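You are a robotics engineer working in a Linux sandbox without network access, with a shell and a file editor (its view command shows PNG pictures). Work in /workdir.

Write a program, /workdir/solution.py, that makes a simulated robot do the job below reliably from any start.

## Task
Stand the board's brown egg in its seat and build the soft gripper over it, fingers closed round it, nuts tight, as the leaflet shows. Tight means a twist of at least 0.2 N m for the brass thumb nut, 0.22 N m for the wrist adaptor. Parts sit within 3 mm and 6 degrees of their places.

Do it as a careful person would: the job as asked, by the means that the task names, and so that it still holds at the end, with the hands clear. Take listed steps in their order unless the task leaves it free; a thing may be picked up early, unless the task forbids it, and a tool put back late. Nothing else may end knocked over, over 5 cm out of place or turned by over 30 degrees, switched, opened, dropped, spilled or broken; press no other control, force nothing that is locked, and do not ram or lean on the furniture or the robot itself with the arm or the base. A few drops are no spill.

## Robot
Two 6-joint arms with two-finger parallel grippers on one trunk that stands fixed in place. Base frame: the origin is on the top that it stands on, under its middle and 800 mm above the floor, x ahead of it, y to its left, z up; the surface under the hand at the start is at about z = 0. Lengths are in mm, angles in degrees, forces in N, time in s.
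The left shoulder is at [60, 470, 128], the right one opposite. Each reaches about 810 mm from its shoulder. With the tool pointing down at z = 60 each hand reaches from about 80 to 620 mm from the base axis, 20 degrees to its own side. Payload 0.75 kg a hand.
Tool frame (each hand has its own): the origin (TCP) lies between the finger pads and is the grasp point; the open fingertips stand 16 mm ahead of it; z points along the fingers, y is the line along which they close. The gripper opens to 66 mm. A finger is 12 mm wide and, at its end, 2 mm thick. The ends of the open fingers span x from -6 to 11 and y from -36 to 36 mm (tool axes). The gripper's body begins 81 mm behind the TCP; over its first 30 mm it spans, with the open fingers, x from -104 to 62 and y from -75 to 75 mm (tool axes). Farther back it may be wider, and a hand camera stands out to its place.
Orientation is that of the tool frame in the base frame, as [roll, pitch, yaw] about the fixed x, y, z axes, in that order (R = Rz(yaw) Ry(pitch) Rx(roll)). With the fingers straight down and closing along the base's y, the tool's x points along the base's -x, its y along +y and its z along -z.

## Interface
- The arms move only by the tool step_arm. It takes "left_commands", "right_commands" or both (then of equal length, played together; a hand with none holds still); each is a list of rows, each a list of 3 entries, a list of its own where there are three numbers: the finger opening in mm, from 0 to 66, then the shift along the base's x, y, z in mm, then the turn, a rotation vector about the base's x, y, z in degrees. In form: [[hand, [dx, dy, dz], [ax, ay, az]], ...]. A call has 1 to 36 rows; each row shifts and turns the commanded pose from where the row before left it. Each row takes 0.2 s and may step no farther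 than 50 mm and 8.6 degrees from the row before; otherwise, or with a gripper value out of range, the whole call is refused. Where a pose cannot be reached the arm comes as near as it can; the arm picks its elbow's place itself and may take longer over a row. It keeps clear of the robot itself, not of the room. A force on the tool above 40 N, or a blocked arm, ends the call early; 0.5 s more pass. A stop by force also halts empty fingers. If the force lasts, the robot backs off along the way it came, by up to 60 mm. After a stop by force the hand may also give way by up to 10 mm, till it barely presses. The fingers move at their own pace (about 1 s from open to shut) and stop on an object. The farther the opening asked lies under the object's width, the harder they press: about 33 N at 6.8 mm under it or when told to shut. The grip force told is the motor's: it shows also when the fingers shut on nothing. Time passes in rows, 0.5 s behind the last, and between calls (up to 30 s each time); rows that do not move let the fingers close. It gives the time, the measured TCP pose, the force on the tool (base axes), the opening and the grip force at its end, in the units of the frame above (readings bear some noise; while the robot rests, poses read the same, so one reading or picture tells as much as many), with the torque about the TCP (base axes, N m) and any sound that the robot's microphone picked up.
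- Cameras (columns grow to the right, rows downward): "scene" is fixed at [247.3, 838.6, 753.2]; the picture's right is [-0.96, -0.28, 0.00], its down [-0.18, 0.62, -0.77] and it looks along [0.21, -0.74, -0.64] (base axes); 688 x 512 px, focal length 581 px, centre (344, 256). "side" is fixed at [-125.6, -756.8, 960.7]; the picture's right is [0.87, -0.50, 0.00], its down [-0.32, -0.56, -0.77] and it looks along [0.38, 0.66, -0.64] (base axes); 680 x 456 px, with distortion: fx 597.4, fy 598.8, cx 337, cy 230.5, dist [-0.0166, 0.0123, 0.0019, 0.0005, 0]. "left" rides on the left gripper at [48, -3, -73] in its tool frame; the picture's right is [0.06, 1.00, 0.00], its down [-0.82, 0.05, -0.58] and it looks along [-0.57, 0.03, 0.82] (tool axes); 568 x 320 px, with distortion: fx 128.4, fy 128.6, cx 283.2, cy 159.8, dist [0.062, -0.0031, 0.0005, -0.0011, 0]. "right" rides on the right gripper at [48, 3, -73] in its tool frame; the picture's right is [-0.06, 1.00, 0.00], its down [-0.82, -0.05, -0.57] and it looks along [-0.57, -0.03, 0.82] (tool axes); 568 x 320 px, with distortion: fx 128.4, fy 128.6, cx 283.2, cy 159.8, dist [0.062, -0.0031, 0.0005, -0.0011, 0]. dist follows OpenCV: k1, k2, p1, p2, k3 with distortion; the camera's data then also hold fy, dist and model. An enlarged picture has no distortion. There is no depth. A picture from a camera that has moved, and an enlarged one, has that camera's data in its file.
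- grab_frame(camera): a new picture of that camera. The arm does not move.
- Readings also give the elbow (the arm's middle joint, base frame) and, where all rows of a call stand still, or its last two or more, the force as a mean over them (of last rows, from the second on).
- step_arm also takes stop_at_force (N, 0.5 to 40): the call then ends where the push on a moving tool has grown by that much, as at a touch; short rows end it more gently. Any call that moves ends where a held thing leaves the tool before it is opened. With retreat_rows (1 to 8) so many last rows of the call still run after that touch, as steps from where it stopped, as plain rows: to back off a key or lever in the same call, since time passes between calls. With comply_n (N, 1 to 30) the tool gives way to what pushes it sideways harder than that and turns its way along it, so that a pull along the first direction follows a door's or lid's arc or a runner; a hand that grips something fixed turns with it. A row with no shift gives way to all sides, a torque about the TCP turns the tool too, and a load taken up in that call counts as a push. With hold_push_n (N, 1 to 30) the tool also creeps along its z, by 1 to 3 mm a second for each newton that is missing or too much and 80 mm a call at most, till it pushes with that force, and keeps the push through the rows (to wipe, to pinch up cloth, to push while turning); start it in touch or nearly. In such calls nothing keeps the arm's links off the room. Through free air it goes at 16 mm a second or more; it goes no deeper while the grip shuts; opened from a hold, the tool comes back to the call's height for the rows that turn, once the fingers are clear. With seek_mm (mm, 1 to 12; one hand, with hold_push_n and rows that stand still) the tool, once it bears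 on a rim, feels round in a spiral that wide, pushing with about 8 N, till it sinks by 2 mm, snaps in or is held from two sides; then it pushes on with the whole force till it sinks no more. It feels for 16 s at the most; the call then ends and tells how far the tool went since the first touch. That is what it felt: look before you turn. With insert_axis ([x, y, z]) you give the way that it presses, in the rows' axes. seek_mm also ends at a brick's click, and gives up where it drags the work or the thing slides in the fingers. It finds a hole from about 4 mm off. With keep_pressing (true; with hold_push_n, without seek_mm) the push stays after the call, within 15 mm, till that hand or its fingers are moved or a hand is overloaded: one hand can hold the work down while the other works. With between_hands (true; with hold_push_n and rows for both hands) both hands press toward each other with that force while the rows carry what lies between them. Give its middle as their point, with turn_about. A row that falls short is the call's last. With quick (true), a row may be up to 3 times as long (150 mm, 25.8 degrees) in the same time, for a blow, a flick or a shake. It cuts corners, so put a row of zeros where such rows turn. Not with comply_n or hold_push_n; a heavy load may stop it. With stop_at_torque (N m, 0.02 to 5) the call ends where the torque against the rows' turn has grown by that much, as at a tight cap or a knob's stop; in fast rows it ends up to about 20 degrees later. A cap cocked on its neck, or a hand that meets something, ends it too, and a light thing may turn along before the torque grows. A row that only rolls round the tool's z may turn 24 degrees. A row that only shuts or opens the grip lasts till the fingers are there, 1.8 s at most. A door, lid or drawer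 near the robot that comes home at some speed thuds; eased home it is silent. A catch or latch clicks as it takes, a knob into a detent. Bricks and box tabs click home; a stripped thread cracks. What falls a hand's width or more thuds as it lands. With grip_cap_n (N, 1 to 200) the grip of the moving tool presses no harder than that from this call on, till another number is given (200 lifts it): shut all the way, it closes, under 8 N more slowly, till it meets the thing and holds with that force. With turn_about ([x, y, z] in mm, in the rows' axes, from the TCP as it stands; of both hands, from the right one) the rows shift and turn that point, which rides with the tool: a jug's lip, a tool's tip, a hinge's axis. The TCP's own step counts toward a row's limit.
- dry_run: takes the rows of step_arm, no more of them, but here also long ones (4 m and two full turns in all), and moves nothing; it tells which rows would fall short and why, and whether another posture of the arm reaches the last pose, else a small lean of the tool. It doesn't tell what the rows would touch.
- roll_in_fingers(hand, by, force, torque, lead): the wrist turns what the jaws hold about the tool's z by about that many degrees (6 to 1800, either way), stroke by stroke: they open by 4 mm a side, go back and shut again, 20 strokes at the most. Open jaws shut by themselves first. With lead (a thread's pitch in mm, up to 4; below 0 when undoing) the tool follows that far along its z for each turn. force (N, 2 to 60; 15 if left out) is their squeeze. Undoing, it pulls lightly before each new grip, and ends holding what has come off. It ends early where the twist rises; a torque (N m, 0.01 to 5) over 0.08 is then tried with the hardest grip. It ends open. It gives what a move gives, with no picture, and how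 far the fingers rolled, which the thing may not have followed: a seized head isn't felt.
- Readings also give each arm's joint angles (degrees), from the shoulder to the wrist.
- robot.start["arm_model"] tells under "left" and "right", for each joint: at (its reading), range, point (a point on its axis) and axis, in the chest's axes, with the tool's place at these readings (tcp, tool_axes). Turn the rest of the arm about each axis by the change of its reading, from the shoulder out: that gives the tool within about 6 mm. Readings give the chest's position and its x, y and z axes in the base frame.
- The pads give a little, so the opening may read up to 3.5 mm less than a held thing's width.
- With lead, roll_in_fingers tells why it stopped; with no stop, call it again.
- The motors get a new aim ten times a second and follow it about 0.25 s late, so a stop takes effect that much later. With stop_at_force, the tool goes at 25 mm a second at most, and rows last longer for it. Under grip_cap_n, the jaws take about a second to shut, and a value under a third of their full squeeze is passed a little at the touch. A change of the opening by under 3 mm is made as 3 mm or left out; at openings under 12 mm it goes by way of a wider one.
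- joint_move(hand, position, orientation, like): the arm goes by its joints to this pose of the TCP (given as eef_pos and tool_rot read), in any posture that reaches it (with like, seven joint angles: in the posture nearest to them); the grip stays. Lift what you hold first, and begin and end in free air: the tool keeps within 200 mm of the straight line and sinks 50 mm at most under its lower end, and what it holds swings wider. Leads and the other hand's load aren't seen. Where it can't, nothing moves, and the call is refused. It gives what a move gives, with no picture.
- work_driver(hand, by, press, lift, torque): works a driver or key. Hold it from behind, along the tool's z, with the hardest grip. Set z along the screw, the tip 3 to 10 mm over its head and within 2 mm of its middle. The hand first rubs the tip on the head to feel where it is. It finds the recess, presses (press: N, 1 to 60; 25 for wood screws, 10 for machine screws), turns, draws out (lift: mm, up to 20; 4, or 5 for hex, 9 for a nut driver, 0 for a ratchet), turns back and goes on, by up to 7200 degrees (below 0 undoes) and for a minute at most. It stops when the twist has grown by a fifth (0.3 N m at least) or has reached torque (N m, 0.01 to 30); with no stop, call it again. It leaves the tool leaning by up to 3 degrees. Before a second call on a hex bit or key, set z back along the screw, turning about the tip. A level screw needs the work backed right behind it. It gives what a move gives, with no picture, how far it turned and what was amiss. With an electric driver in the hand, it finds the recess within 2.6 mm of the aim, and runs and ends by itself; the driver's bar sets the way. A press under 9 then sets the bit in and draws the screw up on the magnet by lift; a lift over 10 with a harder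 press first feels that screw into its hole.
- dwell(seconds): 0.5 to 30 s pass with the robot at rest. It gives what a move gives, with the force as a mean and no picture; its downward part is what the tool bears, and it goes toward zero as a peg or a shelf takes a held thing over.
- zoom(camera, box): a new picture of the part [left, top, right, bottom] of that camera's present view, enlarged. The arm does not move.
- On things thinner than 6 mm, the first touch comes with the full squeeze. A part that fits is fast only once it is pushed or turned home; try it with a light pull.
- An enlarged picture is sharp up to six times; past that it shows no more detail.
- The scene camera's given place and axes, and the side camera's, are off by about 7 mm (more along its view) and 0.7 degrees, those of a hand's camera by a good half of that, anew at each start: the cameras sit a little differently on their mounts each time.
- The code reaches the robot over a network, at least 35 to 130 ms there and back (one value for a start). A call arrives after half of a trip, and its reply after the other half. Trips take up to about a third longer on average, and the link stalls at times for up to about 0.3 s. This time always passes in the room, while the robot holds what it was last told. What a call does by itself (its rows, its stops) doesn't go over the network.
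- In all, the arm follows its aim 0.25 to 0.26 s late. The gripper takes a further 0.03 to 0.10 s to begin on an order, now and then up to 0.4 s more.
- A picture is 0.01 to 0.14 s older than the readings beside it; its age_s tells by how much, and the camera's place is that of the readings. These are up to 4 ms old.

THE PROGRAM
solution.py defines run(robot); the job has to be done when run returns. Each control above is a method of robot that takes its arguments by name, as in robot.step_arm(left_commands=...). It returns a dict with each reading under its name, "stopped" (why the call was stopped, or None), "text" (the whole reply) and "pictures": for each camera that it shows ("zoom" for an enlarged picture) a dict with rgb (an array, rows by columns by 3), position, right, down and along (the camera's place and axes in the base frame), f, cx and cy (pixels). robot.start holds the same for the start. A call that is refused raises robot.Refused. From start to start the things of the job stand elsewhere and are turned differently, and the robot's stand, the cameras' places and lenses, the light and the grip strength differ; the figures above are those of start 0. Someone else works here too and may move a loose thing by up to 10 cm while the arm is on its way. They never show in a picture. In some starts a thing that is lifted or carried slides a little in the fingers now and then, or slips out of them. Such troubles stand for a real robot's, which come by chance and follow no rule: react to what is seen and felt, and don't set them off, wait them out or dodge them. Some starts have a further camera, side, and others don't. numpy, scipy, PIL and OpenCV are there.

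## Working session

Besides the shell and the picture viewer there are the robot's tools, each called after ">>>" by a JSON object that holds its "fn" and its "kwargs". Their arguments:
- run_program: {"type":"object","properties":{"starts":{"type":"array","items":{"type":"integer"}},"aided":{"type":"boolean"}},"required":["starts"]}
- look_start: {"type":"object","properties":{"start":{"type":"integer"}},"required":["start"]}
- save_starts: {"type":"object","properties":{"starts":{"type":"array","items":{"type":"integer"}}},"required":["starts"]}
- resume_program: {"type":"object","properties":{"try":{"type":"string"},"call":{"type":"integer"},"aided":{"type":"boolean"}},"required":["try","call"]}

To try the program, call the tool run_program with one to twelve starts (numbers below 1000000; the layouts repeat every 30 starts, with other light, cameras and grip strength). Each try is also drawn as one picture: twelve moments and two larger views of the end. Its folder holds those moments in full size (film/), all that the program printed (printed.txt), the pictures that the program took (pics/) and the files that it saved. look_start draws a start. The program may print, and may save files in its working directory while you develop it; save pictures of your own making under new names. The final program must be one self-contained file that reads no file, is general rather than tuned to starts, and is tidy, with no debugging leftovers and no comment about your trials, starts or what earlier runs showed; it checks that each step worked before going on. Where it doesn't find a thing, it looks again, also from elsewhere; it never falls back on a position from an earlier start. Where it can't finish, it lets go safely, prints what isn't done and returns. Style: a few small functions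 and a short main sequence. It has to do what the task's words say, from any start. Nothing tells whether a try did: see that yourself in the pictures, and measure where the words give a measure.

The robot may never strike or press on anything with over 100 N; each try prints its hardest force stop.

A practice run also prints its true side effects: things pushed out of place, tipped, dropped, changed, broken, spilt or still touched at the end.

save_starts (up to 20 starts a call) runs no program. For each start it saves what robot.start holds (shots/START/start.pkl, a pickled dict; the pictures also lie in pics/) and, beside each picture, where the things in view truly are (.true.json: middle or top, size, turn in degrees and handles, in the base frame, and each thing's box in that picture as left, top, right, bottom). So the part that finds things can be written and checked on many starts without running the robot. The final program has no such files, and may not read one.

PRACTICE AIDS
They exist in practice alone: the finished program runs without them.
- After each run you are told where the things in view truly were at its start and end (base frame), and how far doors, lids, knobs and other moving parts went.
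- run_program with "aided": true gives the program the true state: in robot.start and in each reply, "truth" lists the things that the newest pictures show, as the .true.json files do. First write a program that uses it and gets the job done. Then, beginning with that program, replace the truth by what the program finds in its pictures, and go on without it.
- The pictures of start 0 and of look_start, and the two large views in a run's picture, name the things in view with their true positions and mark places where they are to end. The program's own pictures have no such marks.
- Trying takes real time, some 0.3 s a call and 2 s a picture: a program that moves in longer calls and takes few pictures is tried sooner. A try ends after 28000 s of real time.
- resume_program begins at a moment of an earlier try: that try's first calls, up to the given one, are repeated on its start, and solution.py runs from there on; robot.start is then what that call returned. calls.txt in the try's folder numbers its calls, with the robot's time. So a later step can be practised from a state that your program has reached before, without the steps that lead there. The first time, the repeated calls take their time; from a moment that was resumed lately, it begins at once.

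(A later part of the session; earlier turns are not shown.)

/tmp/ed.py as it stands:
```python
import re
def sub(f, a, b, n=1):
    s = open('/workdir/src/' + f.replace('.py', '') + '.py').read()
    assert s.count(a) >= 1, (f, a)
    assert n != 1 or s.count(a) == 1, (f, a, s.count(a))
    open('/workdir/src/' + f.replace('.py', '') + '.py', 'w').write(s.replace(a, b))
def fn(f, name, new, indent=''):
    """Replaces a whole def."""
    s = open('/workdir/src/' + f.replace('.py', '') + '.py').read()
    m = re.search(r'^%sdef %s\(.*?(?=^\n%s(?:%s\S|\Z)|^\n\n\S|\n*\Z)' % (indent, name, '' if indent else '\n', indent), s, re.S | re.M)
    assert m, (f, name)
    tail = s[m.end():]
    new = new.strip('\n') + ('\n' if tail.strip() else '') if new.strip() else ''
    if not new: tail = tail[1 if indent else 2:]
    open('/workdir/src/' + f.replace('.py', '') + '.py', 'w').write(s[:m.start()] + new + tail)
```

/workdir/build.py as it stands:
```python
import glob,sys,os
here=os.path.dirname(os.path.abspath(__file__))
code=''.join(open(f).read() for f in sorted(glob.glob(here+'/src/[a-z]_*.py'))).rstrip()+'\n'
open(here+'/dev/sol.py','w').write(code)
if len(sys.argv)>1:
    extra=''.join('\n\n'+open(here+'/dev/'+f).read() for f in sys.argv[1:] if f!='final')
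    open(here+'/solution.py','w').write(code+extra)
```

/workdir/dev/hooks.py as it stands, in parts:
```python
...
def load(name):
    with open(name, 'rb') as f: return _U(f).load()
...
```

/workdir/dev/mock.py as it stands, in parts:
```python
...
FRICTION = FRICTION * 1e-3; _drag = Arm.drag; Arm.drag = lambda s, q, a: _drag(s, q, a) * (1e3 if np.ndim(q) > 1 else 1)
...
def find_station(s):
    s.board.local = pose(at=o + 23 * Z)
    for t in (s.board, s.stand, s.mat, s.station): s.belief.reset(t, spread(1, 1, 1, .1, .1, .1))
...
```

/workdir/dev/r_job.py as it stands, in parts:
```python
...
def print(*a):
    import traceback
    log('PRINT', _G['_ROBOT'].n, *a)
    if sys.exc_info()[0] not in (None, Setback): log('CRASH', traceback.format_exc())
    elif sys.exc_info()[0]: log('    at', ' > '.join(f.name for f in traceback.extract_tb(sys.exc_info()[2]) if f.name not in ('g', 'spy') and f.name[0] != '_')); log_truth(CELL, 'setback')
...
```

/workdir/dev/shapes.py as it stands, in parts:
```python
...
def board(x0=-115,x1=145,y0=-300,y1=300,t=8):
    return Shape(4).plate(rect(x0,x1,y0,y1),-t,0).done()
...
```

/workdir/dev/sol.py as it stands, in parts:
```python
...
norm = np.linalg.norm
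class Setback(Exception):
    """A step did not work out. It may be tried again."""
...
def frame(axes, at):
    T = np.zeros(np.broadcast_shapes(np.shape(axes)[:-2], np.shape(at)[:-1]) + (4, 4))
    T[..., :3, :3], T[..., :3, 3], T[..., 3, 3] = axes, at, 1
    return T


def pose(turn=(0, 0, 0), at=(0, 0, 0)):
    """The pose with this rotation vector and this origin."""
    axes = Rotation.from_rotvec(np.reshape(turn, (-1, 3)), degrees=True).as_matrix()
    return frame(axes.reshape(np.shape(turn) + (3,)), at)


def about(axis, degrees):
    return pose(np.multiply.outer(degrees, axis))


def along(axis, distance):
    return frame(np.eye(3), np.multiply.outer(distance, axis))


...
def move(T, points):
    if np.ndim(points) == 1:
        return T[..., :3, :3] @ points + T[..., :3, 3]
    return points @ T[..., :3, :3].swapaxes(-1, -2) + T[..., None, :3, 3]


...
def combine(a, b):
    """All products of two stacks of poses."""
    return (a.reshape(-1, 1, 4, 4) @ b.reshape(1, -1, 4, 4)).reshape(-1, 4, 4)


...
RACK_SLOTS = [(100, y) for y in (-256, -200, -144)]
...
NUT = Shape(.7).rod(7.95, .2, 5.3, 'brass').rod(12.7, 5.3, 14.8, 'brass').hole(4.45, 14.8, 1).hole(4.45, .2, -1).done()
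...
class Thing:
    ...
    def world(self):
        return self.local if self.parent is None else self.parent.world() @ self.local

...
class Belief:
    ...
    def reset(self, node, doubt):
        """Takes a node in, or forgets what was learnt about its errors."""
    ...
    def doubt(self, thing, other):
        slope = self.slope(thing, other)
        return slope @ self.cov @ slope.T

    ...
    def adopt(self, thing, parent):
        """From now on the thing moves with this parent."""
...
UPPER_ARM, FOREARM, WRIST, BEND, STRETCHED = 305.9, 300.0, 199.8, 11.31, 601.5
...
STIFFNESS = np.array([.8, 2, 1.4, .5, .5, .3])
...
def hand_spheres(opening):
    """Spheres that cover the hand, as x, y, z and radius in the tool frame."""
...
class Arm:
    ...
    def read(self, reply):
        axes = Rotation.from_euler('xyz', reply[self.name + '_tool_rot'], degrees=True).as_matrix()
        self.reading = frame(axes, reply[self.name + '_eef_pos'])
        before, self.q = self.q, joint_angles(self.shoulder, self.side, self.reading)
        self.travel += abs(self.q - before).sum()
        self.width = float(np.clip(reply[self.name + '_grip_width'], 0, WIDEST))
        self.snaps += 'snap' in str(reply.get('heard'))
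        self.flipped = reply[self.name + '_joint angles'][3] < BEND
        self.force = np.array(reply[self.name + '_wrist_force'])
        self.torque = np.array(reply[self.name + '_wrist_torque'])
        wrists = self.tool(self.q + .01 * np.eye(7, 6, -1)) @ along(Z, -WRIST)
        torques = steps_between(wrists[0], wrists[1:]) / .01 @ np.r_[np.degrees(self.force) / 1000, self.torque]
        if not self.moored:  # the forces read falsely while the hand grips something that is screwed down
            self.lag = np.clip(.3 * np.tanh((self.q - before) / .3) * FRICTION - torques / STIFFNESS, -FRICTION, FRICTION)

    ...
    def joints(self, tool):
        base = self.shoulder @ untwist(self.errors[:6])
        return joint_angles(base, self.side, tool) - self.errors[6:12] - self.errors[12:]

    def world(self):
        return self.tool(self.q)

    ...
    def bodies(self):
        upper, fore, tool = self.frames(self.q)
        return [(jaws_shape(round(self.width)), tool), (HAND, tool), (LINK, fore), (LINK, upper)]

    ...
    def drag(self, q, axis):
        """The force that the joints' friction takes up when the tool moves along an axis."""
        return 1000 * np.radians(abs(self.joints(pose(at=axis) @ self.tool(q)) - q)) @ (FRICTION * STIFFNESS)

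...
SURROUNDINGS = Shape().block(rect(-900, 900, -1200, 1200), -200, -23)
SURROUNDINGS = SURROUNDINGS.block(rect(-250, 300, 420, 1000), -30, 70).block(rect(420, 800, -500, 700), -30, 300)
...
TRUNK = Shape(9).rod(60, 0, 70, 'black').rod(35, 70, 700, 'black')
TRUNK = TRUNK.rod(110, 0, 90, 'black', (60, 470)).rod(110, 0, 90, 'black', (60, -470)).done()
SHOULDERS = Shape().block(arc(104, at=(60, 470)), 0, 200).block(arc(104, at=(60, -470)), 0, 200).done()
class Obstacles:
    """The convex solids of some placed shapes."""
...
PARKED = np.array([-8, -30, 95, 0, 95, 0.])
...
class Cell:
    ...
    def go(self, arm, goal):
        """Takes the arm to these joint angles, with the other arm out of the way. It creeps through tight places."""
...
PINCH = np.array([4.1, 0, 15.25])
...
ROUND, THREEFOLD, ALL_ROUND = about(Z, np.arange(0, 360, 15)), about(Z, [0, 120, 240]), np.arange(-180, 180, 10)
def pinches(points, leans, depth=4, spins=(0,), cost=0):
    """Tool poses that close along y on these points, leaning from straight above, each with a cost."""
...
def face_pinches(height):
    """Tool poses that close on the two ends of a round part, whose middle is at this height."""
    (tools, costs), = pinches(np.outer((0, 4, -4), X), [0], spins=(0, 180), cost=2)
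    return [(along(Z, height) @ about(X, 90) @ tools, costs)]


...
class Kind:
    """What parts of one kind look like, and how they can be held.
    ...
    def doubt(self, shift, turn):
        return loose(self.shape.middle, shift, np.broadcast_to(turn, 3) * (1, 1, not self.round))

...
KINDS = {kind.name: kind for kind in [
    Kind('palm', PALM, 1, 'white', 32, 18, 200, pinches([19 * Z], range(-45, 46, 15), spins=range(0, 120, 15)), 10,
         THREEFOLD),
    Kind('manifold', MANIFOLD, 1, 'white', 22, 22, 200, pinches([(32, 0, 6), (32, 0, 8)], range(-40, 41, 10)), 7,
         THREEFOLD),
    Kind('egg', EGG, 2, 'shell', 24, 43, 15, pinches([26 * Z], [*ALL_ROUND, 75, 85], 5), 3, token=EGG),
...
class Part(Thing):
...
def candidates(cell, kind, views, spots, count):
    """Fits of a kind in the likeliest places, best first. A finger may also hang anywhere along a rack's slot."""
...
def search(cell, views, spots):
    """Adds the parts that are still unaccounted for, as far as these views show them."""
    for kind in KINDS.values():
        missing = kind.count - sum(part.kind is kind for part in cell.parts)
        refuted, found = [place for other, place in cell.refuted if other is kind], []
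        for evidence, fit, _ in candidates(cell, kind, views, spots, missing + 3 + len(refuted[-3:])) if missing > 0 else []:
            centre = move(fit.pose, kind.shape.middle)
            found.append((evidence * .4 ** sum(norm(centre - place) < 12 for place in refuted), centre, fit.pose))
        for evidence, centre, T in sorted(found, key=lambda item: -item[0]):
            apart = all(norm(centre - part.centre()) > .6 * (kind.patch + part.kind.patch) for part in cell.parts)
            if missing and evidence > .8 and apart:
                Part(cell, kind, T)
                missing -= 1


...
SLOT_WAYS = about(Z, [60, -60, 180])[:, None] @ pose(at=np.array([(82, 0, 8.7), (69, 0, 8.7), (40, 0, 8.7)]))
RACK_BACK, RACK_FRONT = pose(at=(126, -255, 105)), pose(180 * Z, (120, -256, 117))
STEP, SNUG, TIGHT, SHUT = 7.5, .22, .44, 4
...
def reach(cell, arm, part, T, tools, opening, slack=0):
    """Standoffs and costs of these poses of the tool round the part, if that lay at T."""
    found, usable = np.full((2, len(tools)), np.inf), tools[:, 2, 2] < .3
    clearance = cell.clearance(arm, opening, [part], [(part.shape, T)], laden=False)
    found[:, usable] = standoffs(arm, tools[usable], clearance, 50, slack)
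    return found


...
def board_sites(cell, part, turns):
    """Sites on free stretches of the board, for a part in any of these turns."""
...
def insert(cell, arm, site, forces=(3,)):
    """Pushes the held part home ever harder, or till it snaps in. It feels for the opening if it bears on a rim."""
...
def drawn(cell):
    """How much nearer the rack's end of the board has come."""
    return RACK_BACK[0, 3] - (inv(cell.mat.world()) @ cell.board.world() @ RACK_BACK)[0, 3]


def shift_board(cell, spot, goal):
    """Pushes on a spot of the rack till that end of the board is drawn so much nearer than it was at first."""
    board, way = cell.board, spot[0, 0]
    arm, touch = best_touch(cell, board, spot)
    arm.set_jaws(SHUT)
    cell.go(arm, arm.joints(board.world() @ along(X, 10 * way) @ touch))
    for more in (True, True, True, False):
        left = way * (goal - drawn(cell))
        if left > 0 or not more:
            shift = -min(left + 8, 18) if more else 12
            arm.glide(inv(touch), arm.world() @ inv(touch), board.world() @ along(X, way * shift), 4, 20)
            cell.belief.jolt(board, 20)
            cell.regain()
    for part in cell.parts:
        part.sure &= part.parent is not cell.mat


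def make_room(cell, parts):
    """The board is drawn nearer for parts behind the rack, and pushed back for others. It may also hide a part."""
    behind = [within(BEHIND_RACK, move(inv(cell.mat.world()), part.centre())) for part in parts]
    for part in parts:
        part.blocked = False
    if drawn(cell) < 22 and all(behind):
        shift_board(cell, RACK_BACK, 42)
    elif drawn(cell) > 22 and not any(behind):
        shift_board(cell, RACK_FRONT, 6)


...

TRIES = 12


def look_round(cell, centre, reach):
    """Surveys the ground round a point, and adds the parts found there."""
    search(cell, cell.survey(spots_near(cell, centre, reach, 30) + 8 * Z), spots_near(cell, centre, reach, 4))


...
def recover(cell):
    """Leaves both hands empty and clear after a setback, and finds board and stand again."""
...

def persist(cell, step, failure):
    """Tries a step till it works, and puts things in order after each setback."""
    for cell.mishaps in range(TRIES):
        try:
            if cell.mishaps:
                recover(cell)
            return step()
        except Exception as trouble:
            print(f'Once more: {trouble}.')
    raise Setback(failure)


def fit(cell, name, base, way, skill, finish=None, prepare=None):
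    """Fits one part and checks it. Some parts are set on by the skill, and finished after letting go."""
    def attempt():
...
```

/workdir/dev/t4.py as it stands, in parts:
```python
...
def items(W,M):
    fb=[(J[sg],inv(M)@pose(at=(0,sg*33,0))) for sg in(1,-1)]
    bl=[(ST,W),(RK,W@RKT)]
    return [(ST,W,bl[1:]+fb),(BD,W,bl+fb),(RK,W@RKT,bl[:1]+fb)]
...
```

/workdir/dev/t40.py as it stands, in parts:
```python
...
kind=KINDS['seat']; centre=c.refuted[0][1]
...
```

```bash
cd /workdir; python3 build.py; cd dev; export OMP_NUM_THREADS=1; grep 'CHECKPOINT\|^FIT\|draw_board' ../runs/059_start255/log.txt | cut -c1-60 | tail -14; grep 'CHECKPOINT\|^FIT\|draw_board' ../runs/059_start244/log.txt | cut -c1-60 | tail -8; cat > /tmp/t1.py <<'EOF'
import sys, glob, re; sys.path.insert(0,'/workdir/dev')
from sol import *
exec(open('hooks.py').read())
for st in (255,244,248,252):
    fs=sorted(glob.glob('../runs/059_start%d/ck_*.pkl'%st), key=lambda f:int(re.findall(r'\d+',f)[-1]))
    c,_=load(fs[-1]); CELL=c
    for a in c.arms: a.load=None
    print(st, fs[-1], 'drawn', drawn(c), [p.kind.name for p in c.parts if not p.placed])
    for y in (-256,-228):
      for z in (110,95,85,75,60):
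        spot=pose(180*Z,(120,y,z))
        ways = combine(about(Z, range(-50, 51, 25)), about(Y, range(-150, -89, 15)))
        touches, tips = combine(ways, about(Z, [0, 90, 180, 270])) @ pose(at=-PINCH), hand_spheres(SHUT)[:, :3]
        touches = along(X, -move(touches, tips[tips[:, 2] > 10])[..., 0].min(1)) @ touches
        ready = c.board.world() @ spot @ along(X, 5) @ touches
        costs = np.array([reach(c, arm, c.board, c.board.world(), ready, SHUT)[1] for arm in c.arms])
        side,k=divmod(np.argmin(costs+touches[:,0,2]),len(touches))
        print('  ',y,z,np.isfinite(costs).sum(1), '%.1f'%costs.min(), side, ready[k][:3,2].round(2).tolist(), ready[k][:3,0].round(2).tolist(), c.arms[side].joints(ready[k]), 'drag %.1f'%c.arms[side].drag(c.arms[side].joints(ready[k]), X))
EOF
python3 /tmp/t1.py
```

```text
draw_board calls 820-871 t 1134 cpu 6.0 
CHECKPOINT 1035 t 1398 wall 2792 cpu 201 {'step_arm': [749, 
FIT finger 1
CHECKPOINT 1137 t 1497 wall 2939 cpu 220 {'step_arm': [817, 
FIT finger 2
CHECKPOINT 1235 t 1584 wall 3055 cpu 233 {'step_arm': [884, 
FIT finger 3
CHECKPOINT 1312 t 1654 wall 3175 cpu 245 {'step_arm': [935, 
FIT ring 1
CHECKPOINT 1452 t 1831 wall 3498 cpu 287 {'step_arm': [1025,
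FIT ring 2
CHECKPOINT 1519 t 1913 wall 3652 cpu 299 {'step_arm': [1072,
FIT ring 3
CHECKPOINT 1649 t 2356 wall 4725 cpu 745 {'step_arm': [1092,
FIT finger 3
CHECKPOINT 1350 t 1664 wall 3315 cpu 245 {'step_arm': [955, 
FIT ring 1
CHECKPOINT 1442 t 1768 wall 3505 cpu 266 {'step_arm': [1020,
FIT ring 2
CHECKPOINT 1708 t 2170 wall 4471 cpu 509 {'step_arm': [1163,
FIT ring 3
CHECKPOINT 2272 t 2993 wall 5502 cpu 681 {'step_arm': [1343,
255 ../runs/059_start255/ck_1649.pkl drawn 55.63427433053687 ['manifold', 'egg', 'adaptor', 'coupling', 'ring']
   -256 110 [0 4] 3.2 1 [0.5, -0.05, -0.86] [-0.86, 0.08, -0.5] [ 46.    4.8 105.4 -30.9  55.   65.6] drag 4.7
   -256 95 [0 0] inf 0 [0.29, -0.41, -0.86] [0.49, -0.71, 0.5] [  64.9   64.5   10.8   -6.6   74.6 -172. ] drag 0.6
   -256 85 [0 9] 11.6 1 [1.0, -0.09, 0.0] [-0.09, -1.0, -0.0] [  61.3   25.   128.8 -112.9   81.4   65.5] drag 2.8
   -256 75 [0 4] 3.6 1 [1.0, -0.09, 0.0] [0.0, -0.0, -1.0] [  61.    25.8  129.6 -113.4   81.9  156.9] drag 2.8
   -256 60 [0 9] 1.5 1 [0.83, -0.49, -0.26] [-0.51, -0.86, -0.0] [ 63.   30.2 107.6 -79.3  82.7  47.2] drag 3.0
   -228 110 [0 0] inf 0 [0.29, -0.41, -0.86] [0.49, -0.71, 0.5] [  63.6   62.7   10.8   -5.9   76.2 -173.4] drag 0.7
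   -228 95 [0 0] inf 0 [0.29, -0.41, -0.86] [0.49, -0.71, 0.5] [  63.6   63.9   10.8   -6.    75.  -173.3] drag 0.6
   -228 85 [1 7] 11.6 1 [0.86, -0.51, 0.0] [0.51, 0.86, 0.0] [  65.3   36.8  102.5  -87.7   95.2 -130.6] drag 2.9
   -228 75 [0 2] 11.6 1 [1.0, -0.09, 0.0] [0.0, -0.0, -1.0] [  62.9   28.2  123.8 -111.1   81.5  153.4] drag 2.7
   -228 60 [0 7] 1.5 1 [0.83, -0.49, -0.26] [0.51, 0.86, 0.0] [  64.4   32.5  102.9  -78.    84.2 -134.9] drag 3.0
244 ../runs/059_start244/ck_2272.pkl drawn -0.7130977964794738 ['manifold', 'egg', 'adaptor', 'coupling']
   -256 110 [0 4] 3.2 1 [0.5, 0.0, -0.87] [-0.87, 0.0, -0.5] [ 31.    7.6 101.3 -17.4  51.1  44.2] drag 5.6
   -256 95 [0 0] inf 0 [0.32, -0.38, -0.87] [0.56, -0.66, 0.5] [  63.4   65.7   10.8   -9.2   73.9 -168.3] drag 0.6
   -256 85 [0 5] 11.7 1 [0.91, -0.42, -0.0] [0.42, 0.91, 0.0] [  49.8   30.5  115.2  -97.7   86.1 -123.2] drag 3.6
   -256 75 [0 4] 11.9 1 [0.91, -0.42, -0.0] [0.0, 0.0, -1.0] [ 49.9  31.9 114.1 -97.6  86.2 147.1] drag 3.6
   -256 60 [ 0 10] 2.3 1 [0.88, -0.41, -0.26] [0.42, 0.91, 0.0] [  48.9   25.9  115.   -87.9   73.  -130.3] drag 3.8
   -228 110 [0 0] inf 0 [0.32, -0.38, -0.87] [0.56, -0.66, 0.5] [  62.4   64.1   10.8   -8.6   75.3 -169.5] drag 0.7
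   -228 95 [0 0] inf 0 [0.32, -0.38, -0.87] [0.56, -0.66, 0.5] [  62.4   65.3   10.8   -8.7   74.2 -169.4] drag 0.6
   -228 85 [0 3] 11.6 1 [0.91, -0.42, -0.0] [0.42, 0.91, 0.0] [  52.3   33.   109.7  -95.3   87.1 -126.4] drag 3.6
   -228 75 [0 1] 12.0 1 [0.91, -0.42, -0.0] [0.0, 0.0, -1.0] [ 52.4  34.4 108.6 -95.2  87.1 143.8] drag 3.6
   -228 60 [0 9] 1.9 1 [0.97, 0.0, -0.26] [0.0, 1.0, 0.0] [  44.2   19.5  127.8 -117.9   58.  -118.1] drag 3.9
248 ../runs/059_start248/ck_1894.pkl drawn -3.408852551156656 ['egg']
   -256 110 [0 4] 3.2 1 [0.5, -0.0, -0.87] [-0.87, 0.0, -0.5] [ 44.6   4.1 105.9 -27.6  49.7  60.1] drag 4.8
   -256 95 [0 0] inf 0 [0.32, -0.38, -0.87] [0.56, -0.66, 0.5] [  65.7   64.7   11.5  -12.6   75.3 -164.7] drag 0.6
   -256 85 [0 9] 11.6 1 [1.0, -0.0, -0.0] [-0.0, -1.0, 0.0] [  59.6   23.4  131.7 -118.6   76.5   69.9] drag 2.9
   -256 75 [0 4] 3.6 1 [1.0, -0.0, -0.0] [-0.0, -0.0, -1.0] [  59.2   24.2  132.4 -119.2   77.1  161.3] drag 2.9
   -256 60 [ 0 12] 1.6 1 [0.87, -0.41, -0.26] [-0.42, -0.91, 0.0] [ 62.8  27.9 111.3 -82.2  76.1  49.7] drag 3.0
   -228 110 [0 0] inf 0 [0.32, -0.38, -0.87] [0.56, -0.66, 0.5] [  64.7   62.9   11.5  -12.    76.9 -166. ] drag 0.7
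   -228 95 [0 0] inf 0 [0.32, -0.38, -0.87] [0.56, -0.66, 0.5] [  64.7   64.1   11.5  -12.    75.7 -165.8] drag 0.6
   -228 85 [0 7] 11.6 1 [1.0, -0.0, -0.0] [-0.0, -1.0, 0.0] [  62.1   25.7  126.3 -115.6   76.1   66.6] drag 2.8
   -228 75 [0 2] 11.7 1 [1.0, -0.0, -0.0] [-0.0, -0.0, -1.0] [  61.7   26.4  127.  -116.2   76.6  158. ] drag 2.8
   -228 60 [ 0 10] 1.5 1 [0.87, -0.41, -0.26] [0.42, 0.91, -0.0] [  64.6   30.   107.1  -80.5   77.6 -132.2] drag 2.9
252 ../runs/059_start252/ck_1939.pkl drawn 0.5254430860992301 ['finger', 'finger', 'finger', 'manifold', 'egg', 'adaptor', 'coupling', 'ring', 'ring', 'ring', 'nut', 'nut']
   -256 110 [0 0] inf 0 [0.32, -0.38, -0.87] [0.56, -0.66, 0.5] [  60.4   63.    11.5   -5.1   74.7 -169.5] drag 0.7
   -256 95 [0 0] inf 0 [0.32, -0.38, -0.87] [0.56, -0.66, 0.5] [  60.4   64.2   11.5   -5.2   73.5 -169.4] drag 0.7
   -256 85 [0 0] inf 0 [0.32, -0.38, -0.87] [0.56, -0.66, 0.5] [  60.4   65.    11.5   -5.2   72.7 -169.3] drag 0.6
   -256 75 [0 0] inf 0 [0.32, -0.38, -0.87] [0.56, -0.66, 0.5] [  60.5   65.8   11.5   -5.2   72.  -169.3] drag 0.6
   -256 60 [0 0] inf 0 [0.32, -0.38, -0.87] [0.56, -0.66, 0.5] [  60.5   67.    11.5   -5.2   70.8 -169.1] drag 0.6
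   -228 110 [0 0] inf 0 [0.32, -0.38, -0.87] [0.56, -0.66, 0.5] [  59.2   62.5   11.5   -4.5   75.1 -170.8] drag 0.7
   -228 95 [0 0] inf 0 [0.32, -0.38, -0.87] [0.56, -0.66, 0.5] [  59.3   63.7   11.5   -4.5   73.9 -170.7] drag 0.7
   -228 85 [0 3] 11.5 1 [1.0, 0.0, 0.0] [0.0, -1.0, -0.0] [  56.6   28.5  119.9 -121.6   71.6   59.9] drag 3.2
   -228 75 [0 1] 11.6 1 [1.0, 0.0, 0.0] [0.0, 0.0, -1.0] [  56.3   29.2  120.6 -122.3   72.1  151.2] drag 3.2
   -228 60 [0 3] 2.2 1 [0.97, 0.0, -0.26] [0.0, -1.0, -0.0] [  55.8   23.9  119.2 -111.5   56.1   51.1] drag 3.4
```

```bash
cd /workdir; cat > /tmp/e2.py <<'EOF'
exec(open('/tmp/ed.py').read())
sub('i_handling', "pose(180 * Z, (120, -256, 117))", "pose(180 * Z, (120, -228, 60))")
sub('i_handling', """        if left > 0 or not more:
            shift = -min(left + 8, 18) if more else 12
""", """        if left > 3 or not more:
            shift = -min(left + 2, 18) if more else 12
""")
sub('i_handling', "shift_board(cell, RACK_FRONT, 6)", "shift_board(cell, RACK_FRONT, 3)")
sub('i_handling', "shift_board(cell, RACK_BACK, 42)", "shift_board(cell, RACK_BACK, 43)")
sub('e_arm', "        self.flipped = reply[self.name + '_joint angles'][3] < BEND\n", "        self.flipped, self.time = reply[self.name + '_joint angles'][3] < BEND, reply['time']\n")
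sub('j_job', "TRIES = 12\n", "TRIES, PATIENCE = 12, 3600\n")
fn('j_job', 'persist', '''
def persist(cell, step, failure):
    """Tries a step till it works, and puts things in order after each setback. Late in the job it gives up sooner."""
    for cell.mishaps in range(TRIES):
        if cell.mishaps > 4 and max(arm.time for arm in cell.arms) > PATIENCE:
            break
        try:
            if cell.mishaps:
                recover(cell)
            return step()
        except Exception as trouble:
            print(f'Once more: {trouble}.')
    raise Setback(failure)
''')
EOF
python3 /tmp/e2.py; python3 build.py; awk 'length>120 {print FILENAME": "FNR": "length": "$0}' src/*.py; python3 - <<'EOF'
import ast,re,collections
s=open('/workdir/dev/sol.py').read(); t=ast.parse(s)
names=collections.Counter(re.findall(r'[A-Za-z_]\w*',re.sub(r'""".*?"""','',s,flags=re.S)))
print([n for n,c in names.items() if c==1 and any(isinstance(x,(ast.FunctionDef,ast.ClassDef)) and x.name==n or isinstance(x,ast.Name) and x.id==n and isinstance(x.ctx,ast.Store) or isinstance(x,ast.Attribute) and x.attr==n and isinstance(x.ctx,ast.Store) or isinstance(x,ast.alias) and x.name==n or isinstance(x,ast.arg) and x.arg==n for x in ast.walk(t))])
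EOF
grep -n '#' dev/sol.py | grep -v '# ----'
```

```text
src/e_arm.py: 100: 122:             self.lag = np.clip(.3 * np.tanh((self.q - before) / .3) * FRICTION - torques / STIFFNESS, -FRICTION, FRICTION)
src/e_arm.py: 137: 121:         splits = 1 + (norm(steps.reshape(-1, 2, 3), axis=2) / (49, 25 if 'quick' in options else 8.5)).max(1).astype(int)
src/g_cell.py: 65: 121:         view.robot = [(arm.jaws, *body) for arm in self.arms for body in arm.bodies()[:1 if arm is camera.parent else 4]]
src/g_cell.py: 118: 121:         obstacles = Obstacles([*placed, *bodies, (SURROUNDINGS, self.mat.world()), (TRUNK, pose()), (SHOULDERS, pose())])
src/h_parts.py: 72: 127:     Kind('nut', NUT, 3, 'brass', 12, 25.5, 32, pinches(np.outer((10, 11.5, 8.5), Z), ALL_ROUND, 3.5) + face_pinches(7.5), 9.5),
src/h_parts.py: 156: 125:         for evidence, fit, _ in candidates(cell, kind, views, spots, missing + 3 + len(refuted[-3:])) if missing > 0 else []:
src/i_handling.py: 363: 121:     hanging = board_sites(cell, part, about(Z, np.arange(0, 360, 45)) @ about(Y, 180) @ frame(part.local[:3, :3], 0 * Z))
['numpy']
143:        self.edges = np.zeros((0, 10))  # point, tangent, outward, length
144:        self.rounds = np.zeros((0, 7))  # axis x and y, radius, z, normal r and z, length
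391:# Middle and spread of the logarithms of brightness, red over green and green over blue, next to the board's.
714:        for node, before in axes.items():  # what doubt is left keeps its direction in the room
814:        self.errors = np.zeros(18)  # the shoulder's twist, the joints' offsets, the joints' passing play
831:        if not self.moored:  # the forces read falsely while the hand grips something that is screwed down
1848:    with suppress(Setback):  # fingertips that touch the ground a little early do no harm
```

```bash
cd /workdir; cat > /tmp/e3.py <<'EOF'
exec(open('/tmp/ed.py').read())
sub('e_arm', """            self.lag = np.clip(.3 * np.tanh((self.q - before) / .3) * FRICTION - torques / STIFFNESS, -FRICTION, FRICTION)
""", """            lag = .3 * np.tanh((self.q - before) / .3) * FRICTION - torques / STIFFNESS
            self.lag = lag.clip(-FRICTION, FRICTION)
""")
sub('e_arm', """        splits = 1 + (norm(steps.reshape(-1, 2, 3), axis=2) / (49, 25 if 'quick' in options else 8.5)).max(1).astype(int)
""", """        longest = (49, 25 if 'quick' in options else 8.5)
        splits = 1 + (norm(steps.reshape(-1, 2, 3), axis=2) / longest).max(1).astype(int)
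""")
sub('g_cell', """        view.robot = [(arm.jaws, *body) for arm in self.arms for body in arm.bodies()[:1 if arm is camera.parent else 4]]
""", """        view.robot = [(arm.jaws, *body) for arm in self.arms
                      for body in arm.bodies()[:1 if arm is camera.parent else None]]
""")
sub('g_cell', """        obstacles = Obstacles([*placed, *bodies, (SURROUNDINGS, self.mat.world()), (TRUNK, pose()), (SHOULDERS, pose())])
""", """        fixed = [(SURROUNDINGS, self.mat.world()), (TRUNK, pose()), (SHOULDERS, pose())]
        obstacles = Obstacles([*placed, *bodies, *fixed])
""")
sub('h_parts', """    Kind('nut', NUT, 3, 'brass', 12, 25.5, 32, pinches(np.outer((10, 11.5, 8.5), Z), ALL_ROUND, 3.5) + face_pinches(7.5), 9.5),
""", """    Kind('nut', NUT, 3, 'brass', 12, 25.5, 32,
         pinches(np.outer((10, 11.5, 8.5), Z), ALL_ROUND, 3.5) + face_pinches(7.5), 9.5),
""")
sub('h_parts', """        refuted, found = [place for other, place in cell.refuted if other is kind], []
        for evidence, fit, _ in candidates(cell, kind, views, spots, missing + 3 + len(refuted[-3:])) if missing > 0 else []:
""", """        if missing <= 0:
            continue
        refuted, found = [place for other, place in cell.refuted if other is kind], []
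        for evidence, fit, _ in candidates(cell, kind, views, spots, missing + 3 + len(refuted[-3:])):
""")
sub('i_handling', """    hanging = board_sites(cell, part, about(Z, np.arange(0, 360, 45)) @ about(Y, 180) @ frame(part.local[:3, :3], 0 * Z))
""", """    as_held = about(Z, np.arange(0, 360, 45)) @ about(Y, 180) @ frame(part.local[:3, :3], 0 * Z)
    hanging = board_sites(cell, part, as_held)
""")
fn('j_job', 'begin', '''
def take_stock(cell):
    for arm in cell.arms:
        cell.go(arm, PARKED)
    look_round(cell, cell.board.world()[:3, 3], 400)


def begin(cell):
    """Finds the board with its stand and the fingers in its rack, and then the loose parts."""
    cell.find_station()
    for slot in RACK_SLOTS:
        finger = Part(cell, KINDS['finger'], cell.board.world() @ pose(at=(*slot, 122)))
        cell.belief.reset(finger, finger.kind.doubt((3, 3, .3), 5)).sure = True
    persist(cell, lambda: take_stock(cell), 'the parts are not found')
    cell.belief.adopt(cell.mat, None)
    cell.begun = True
''')
EOF
python3 /tmp/e3.py; python3 build.py hooks.py r_job.py; awk 'length>120 {print FILENAME": "FNR": "length": "$0}' src/*.py; cd dev; export OMP_NUM_THREADS=1; (timeout 400 python3 mock.py 7 >/tmp/m3.out 2>&1 &); timeout 400 python3 mock.py 13 2>&1 | tail -5; sleep 8; cat /tmp/m3.out | tail; grep -c '^FIT' /tmp/mock{7,13}/log.txt; grep 'PRINT\|CRASH\|FAILED\|FLIP' /tmp/mock{7,13}/log.txt | head
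```

```text
/tmp/mock7/log.txt:15
/tmp/mock13/log.txt:15
/tmp/mock13/log.txt:   FLIP 1 False [ 63.2  41.4  19.9   0.1 119.8  62.6]
/tmp/mock13/log.txt:   UNFLIP [63.2, 41.5, 0.0, 19.9, 0.1, 119.8, 62.6] moved [-88.2 -24.3   3.9] room [25. 25.] None
```

```bash
cd /workdir; cp -r src src_12; python3 build.py final; python3 -c "exec(open('solution.py').read()); print('ok')"; wc solution.py; grep -n 'open(\|pickle\|import os' solution.py; cp solution.py final_C.py
```

```text
ok
  2535  15963 126410 solution.py
```

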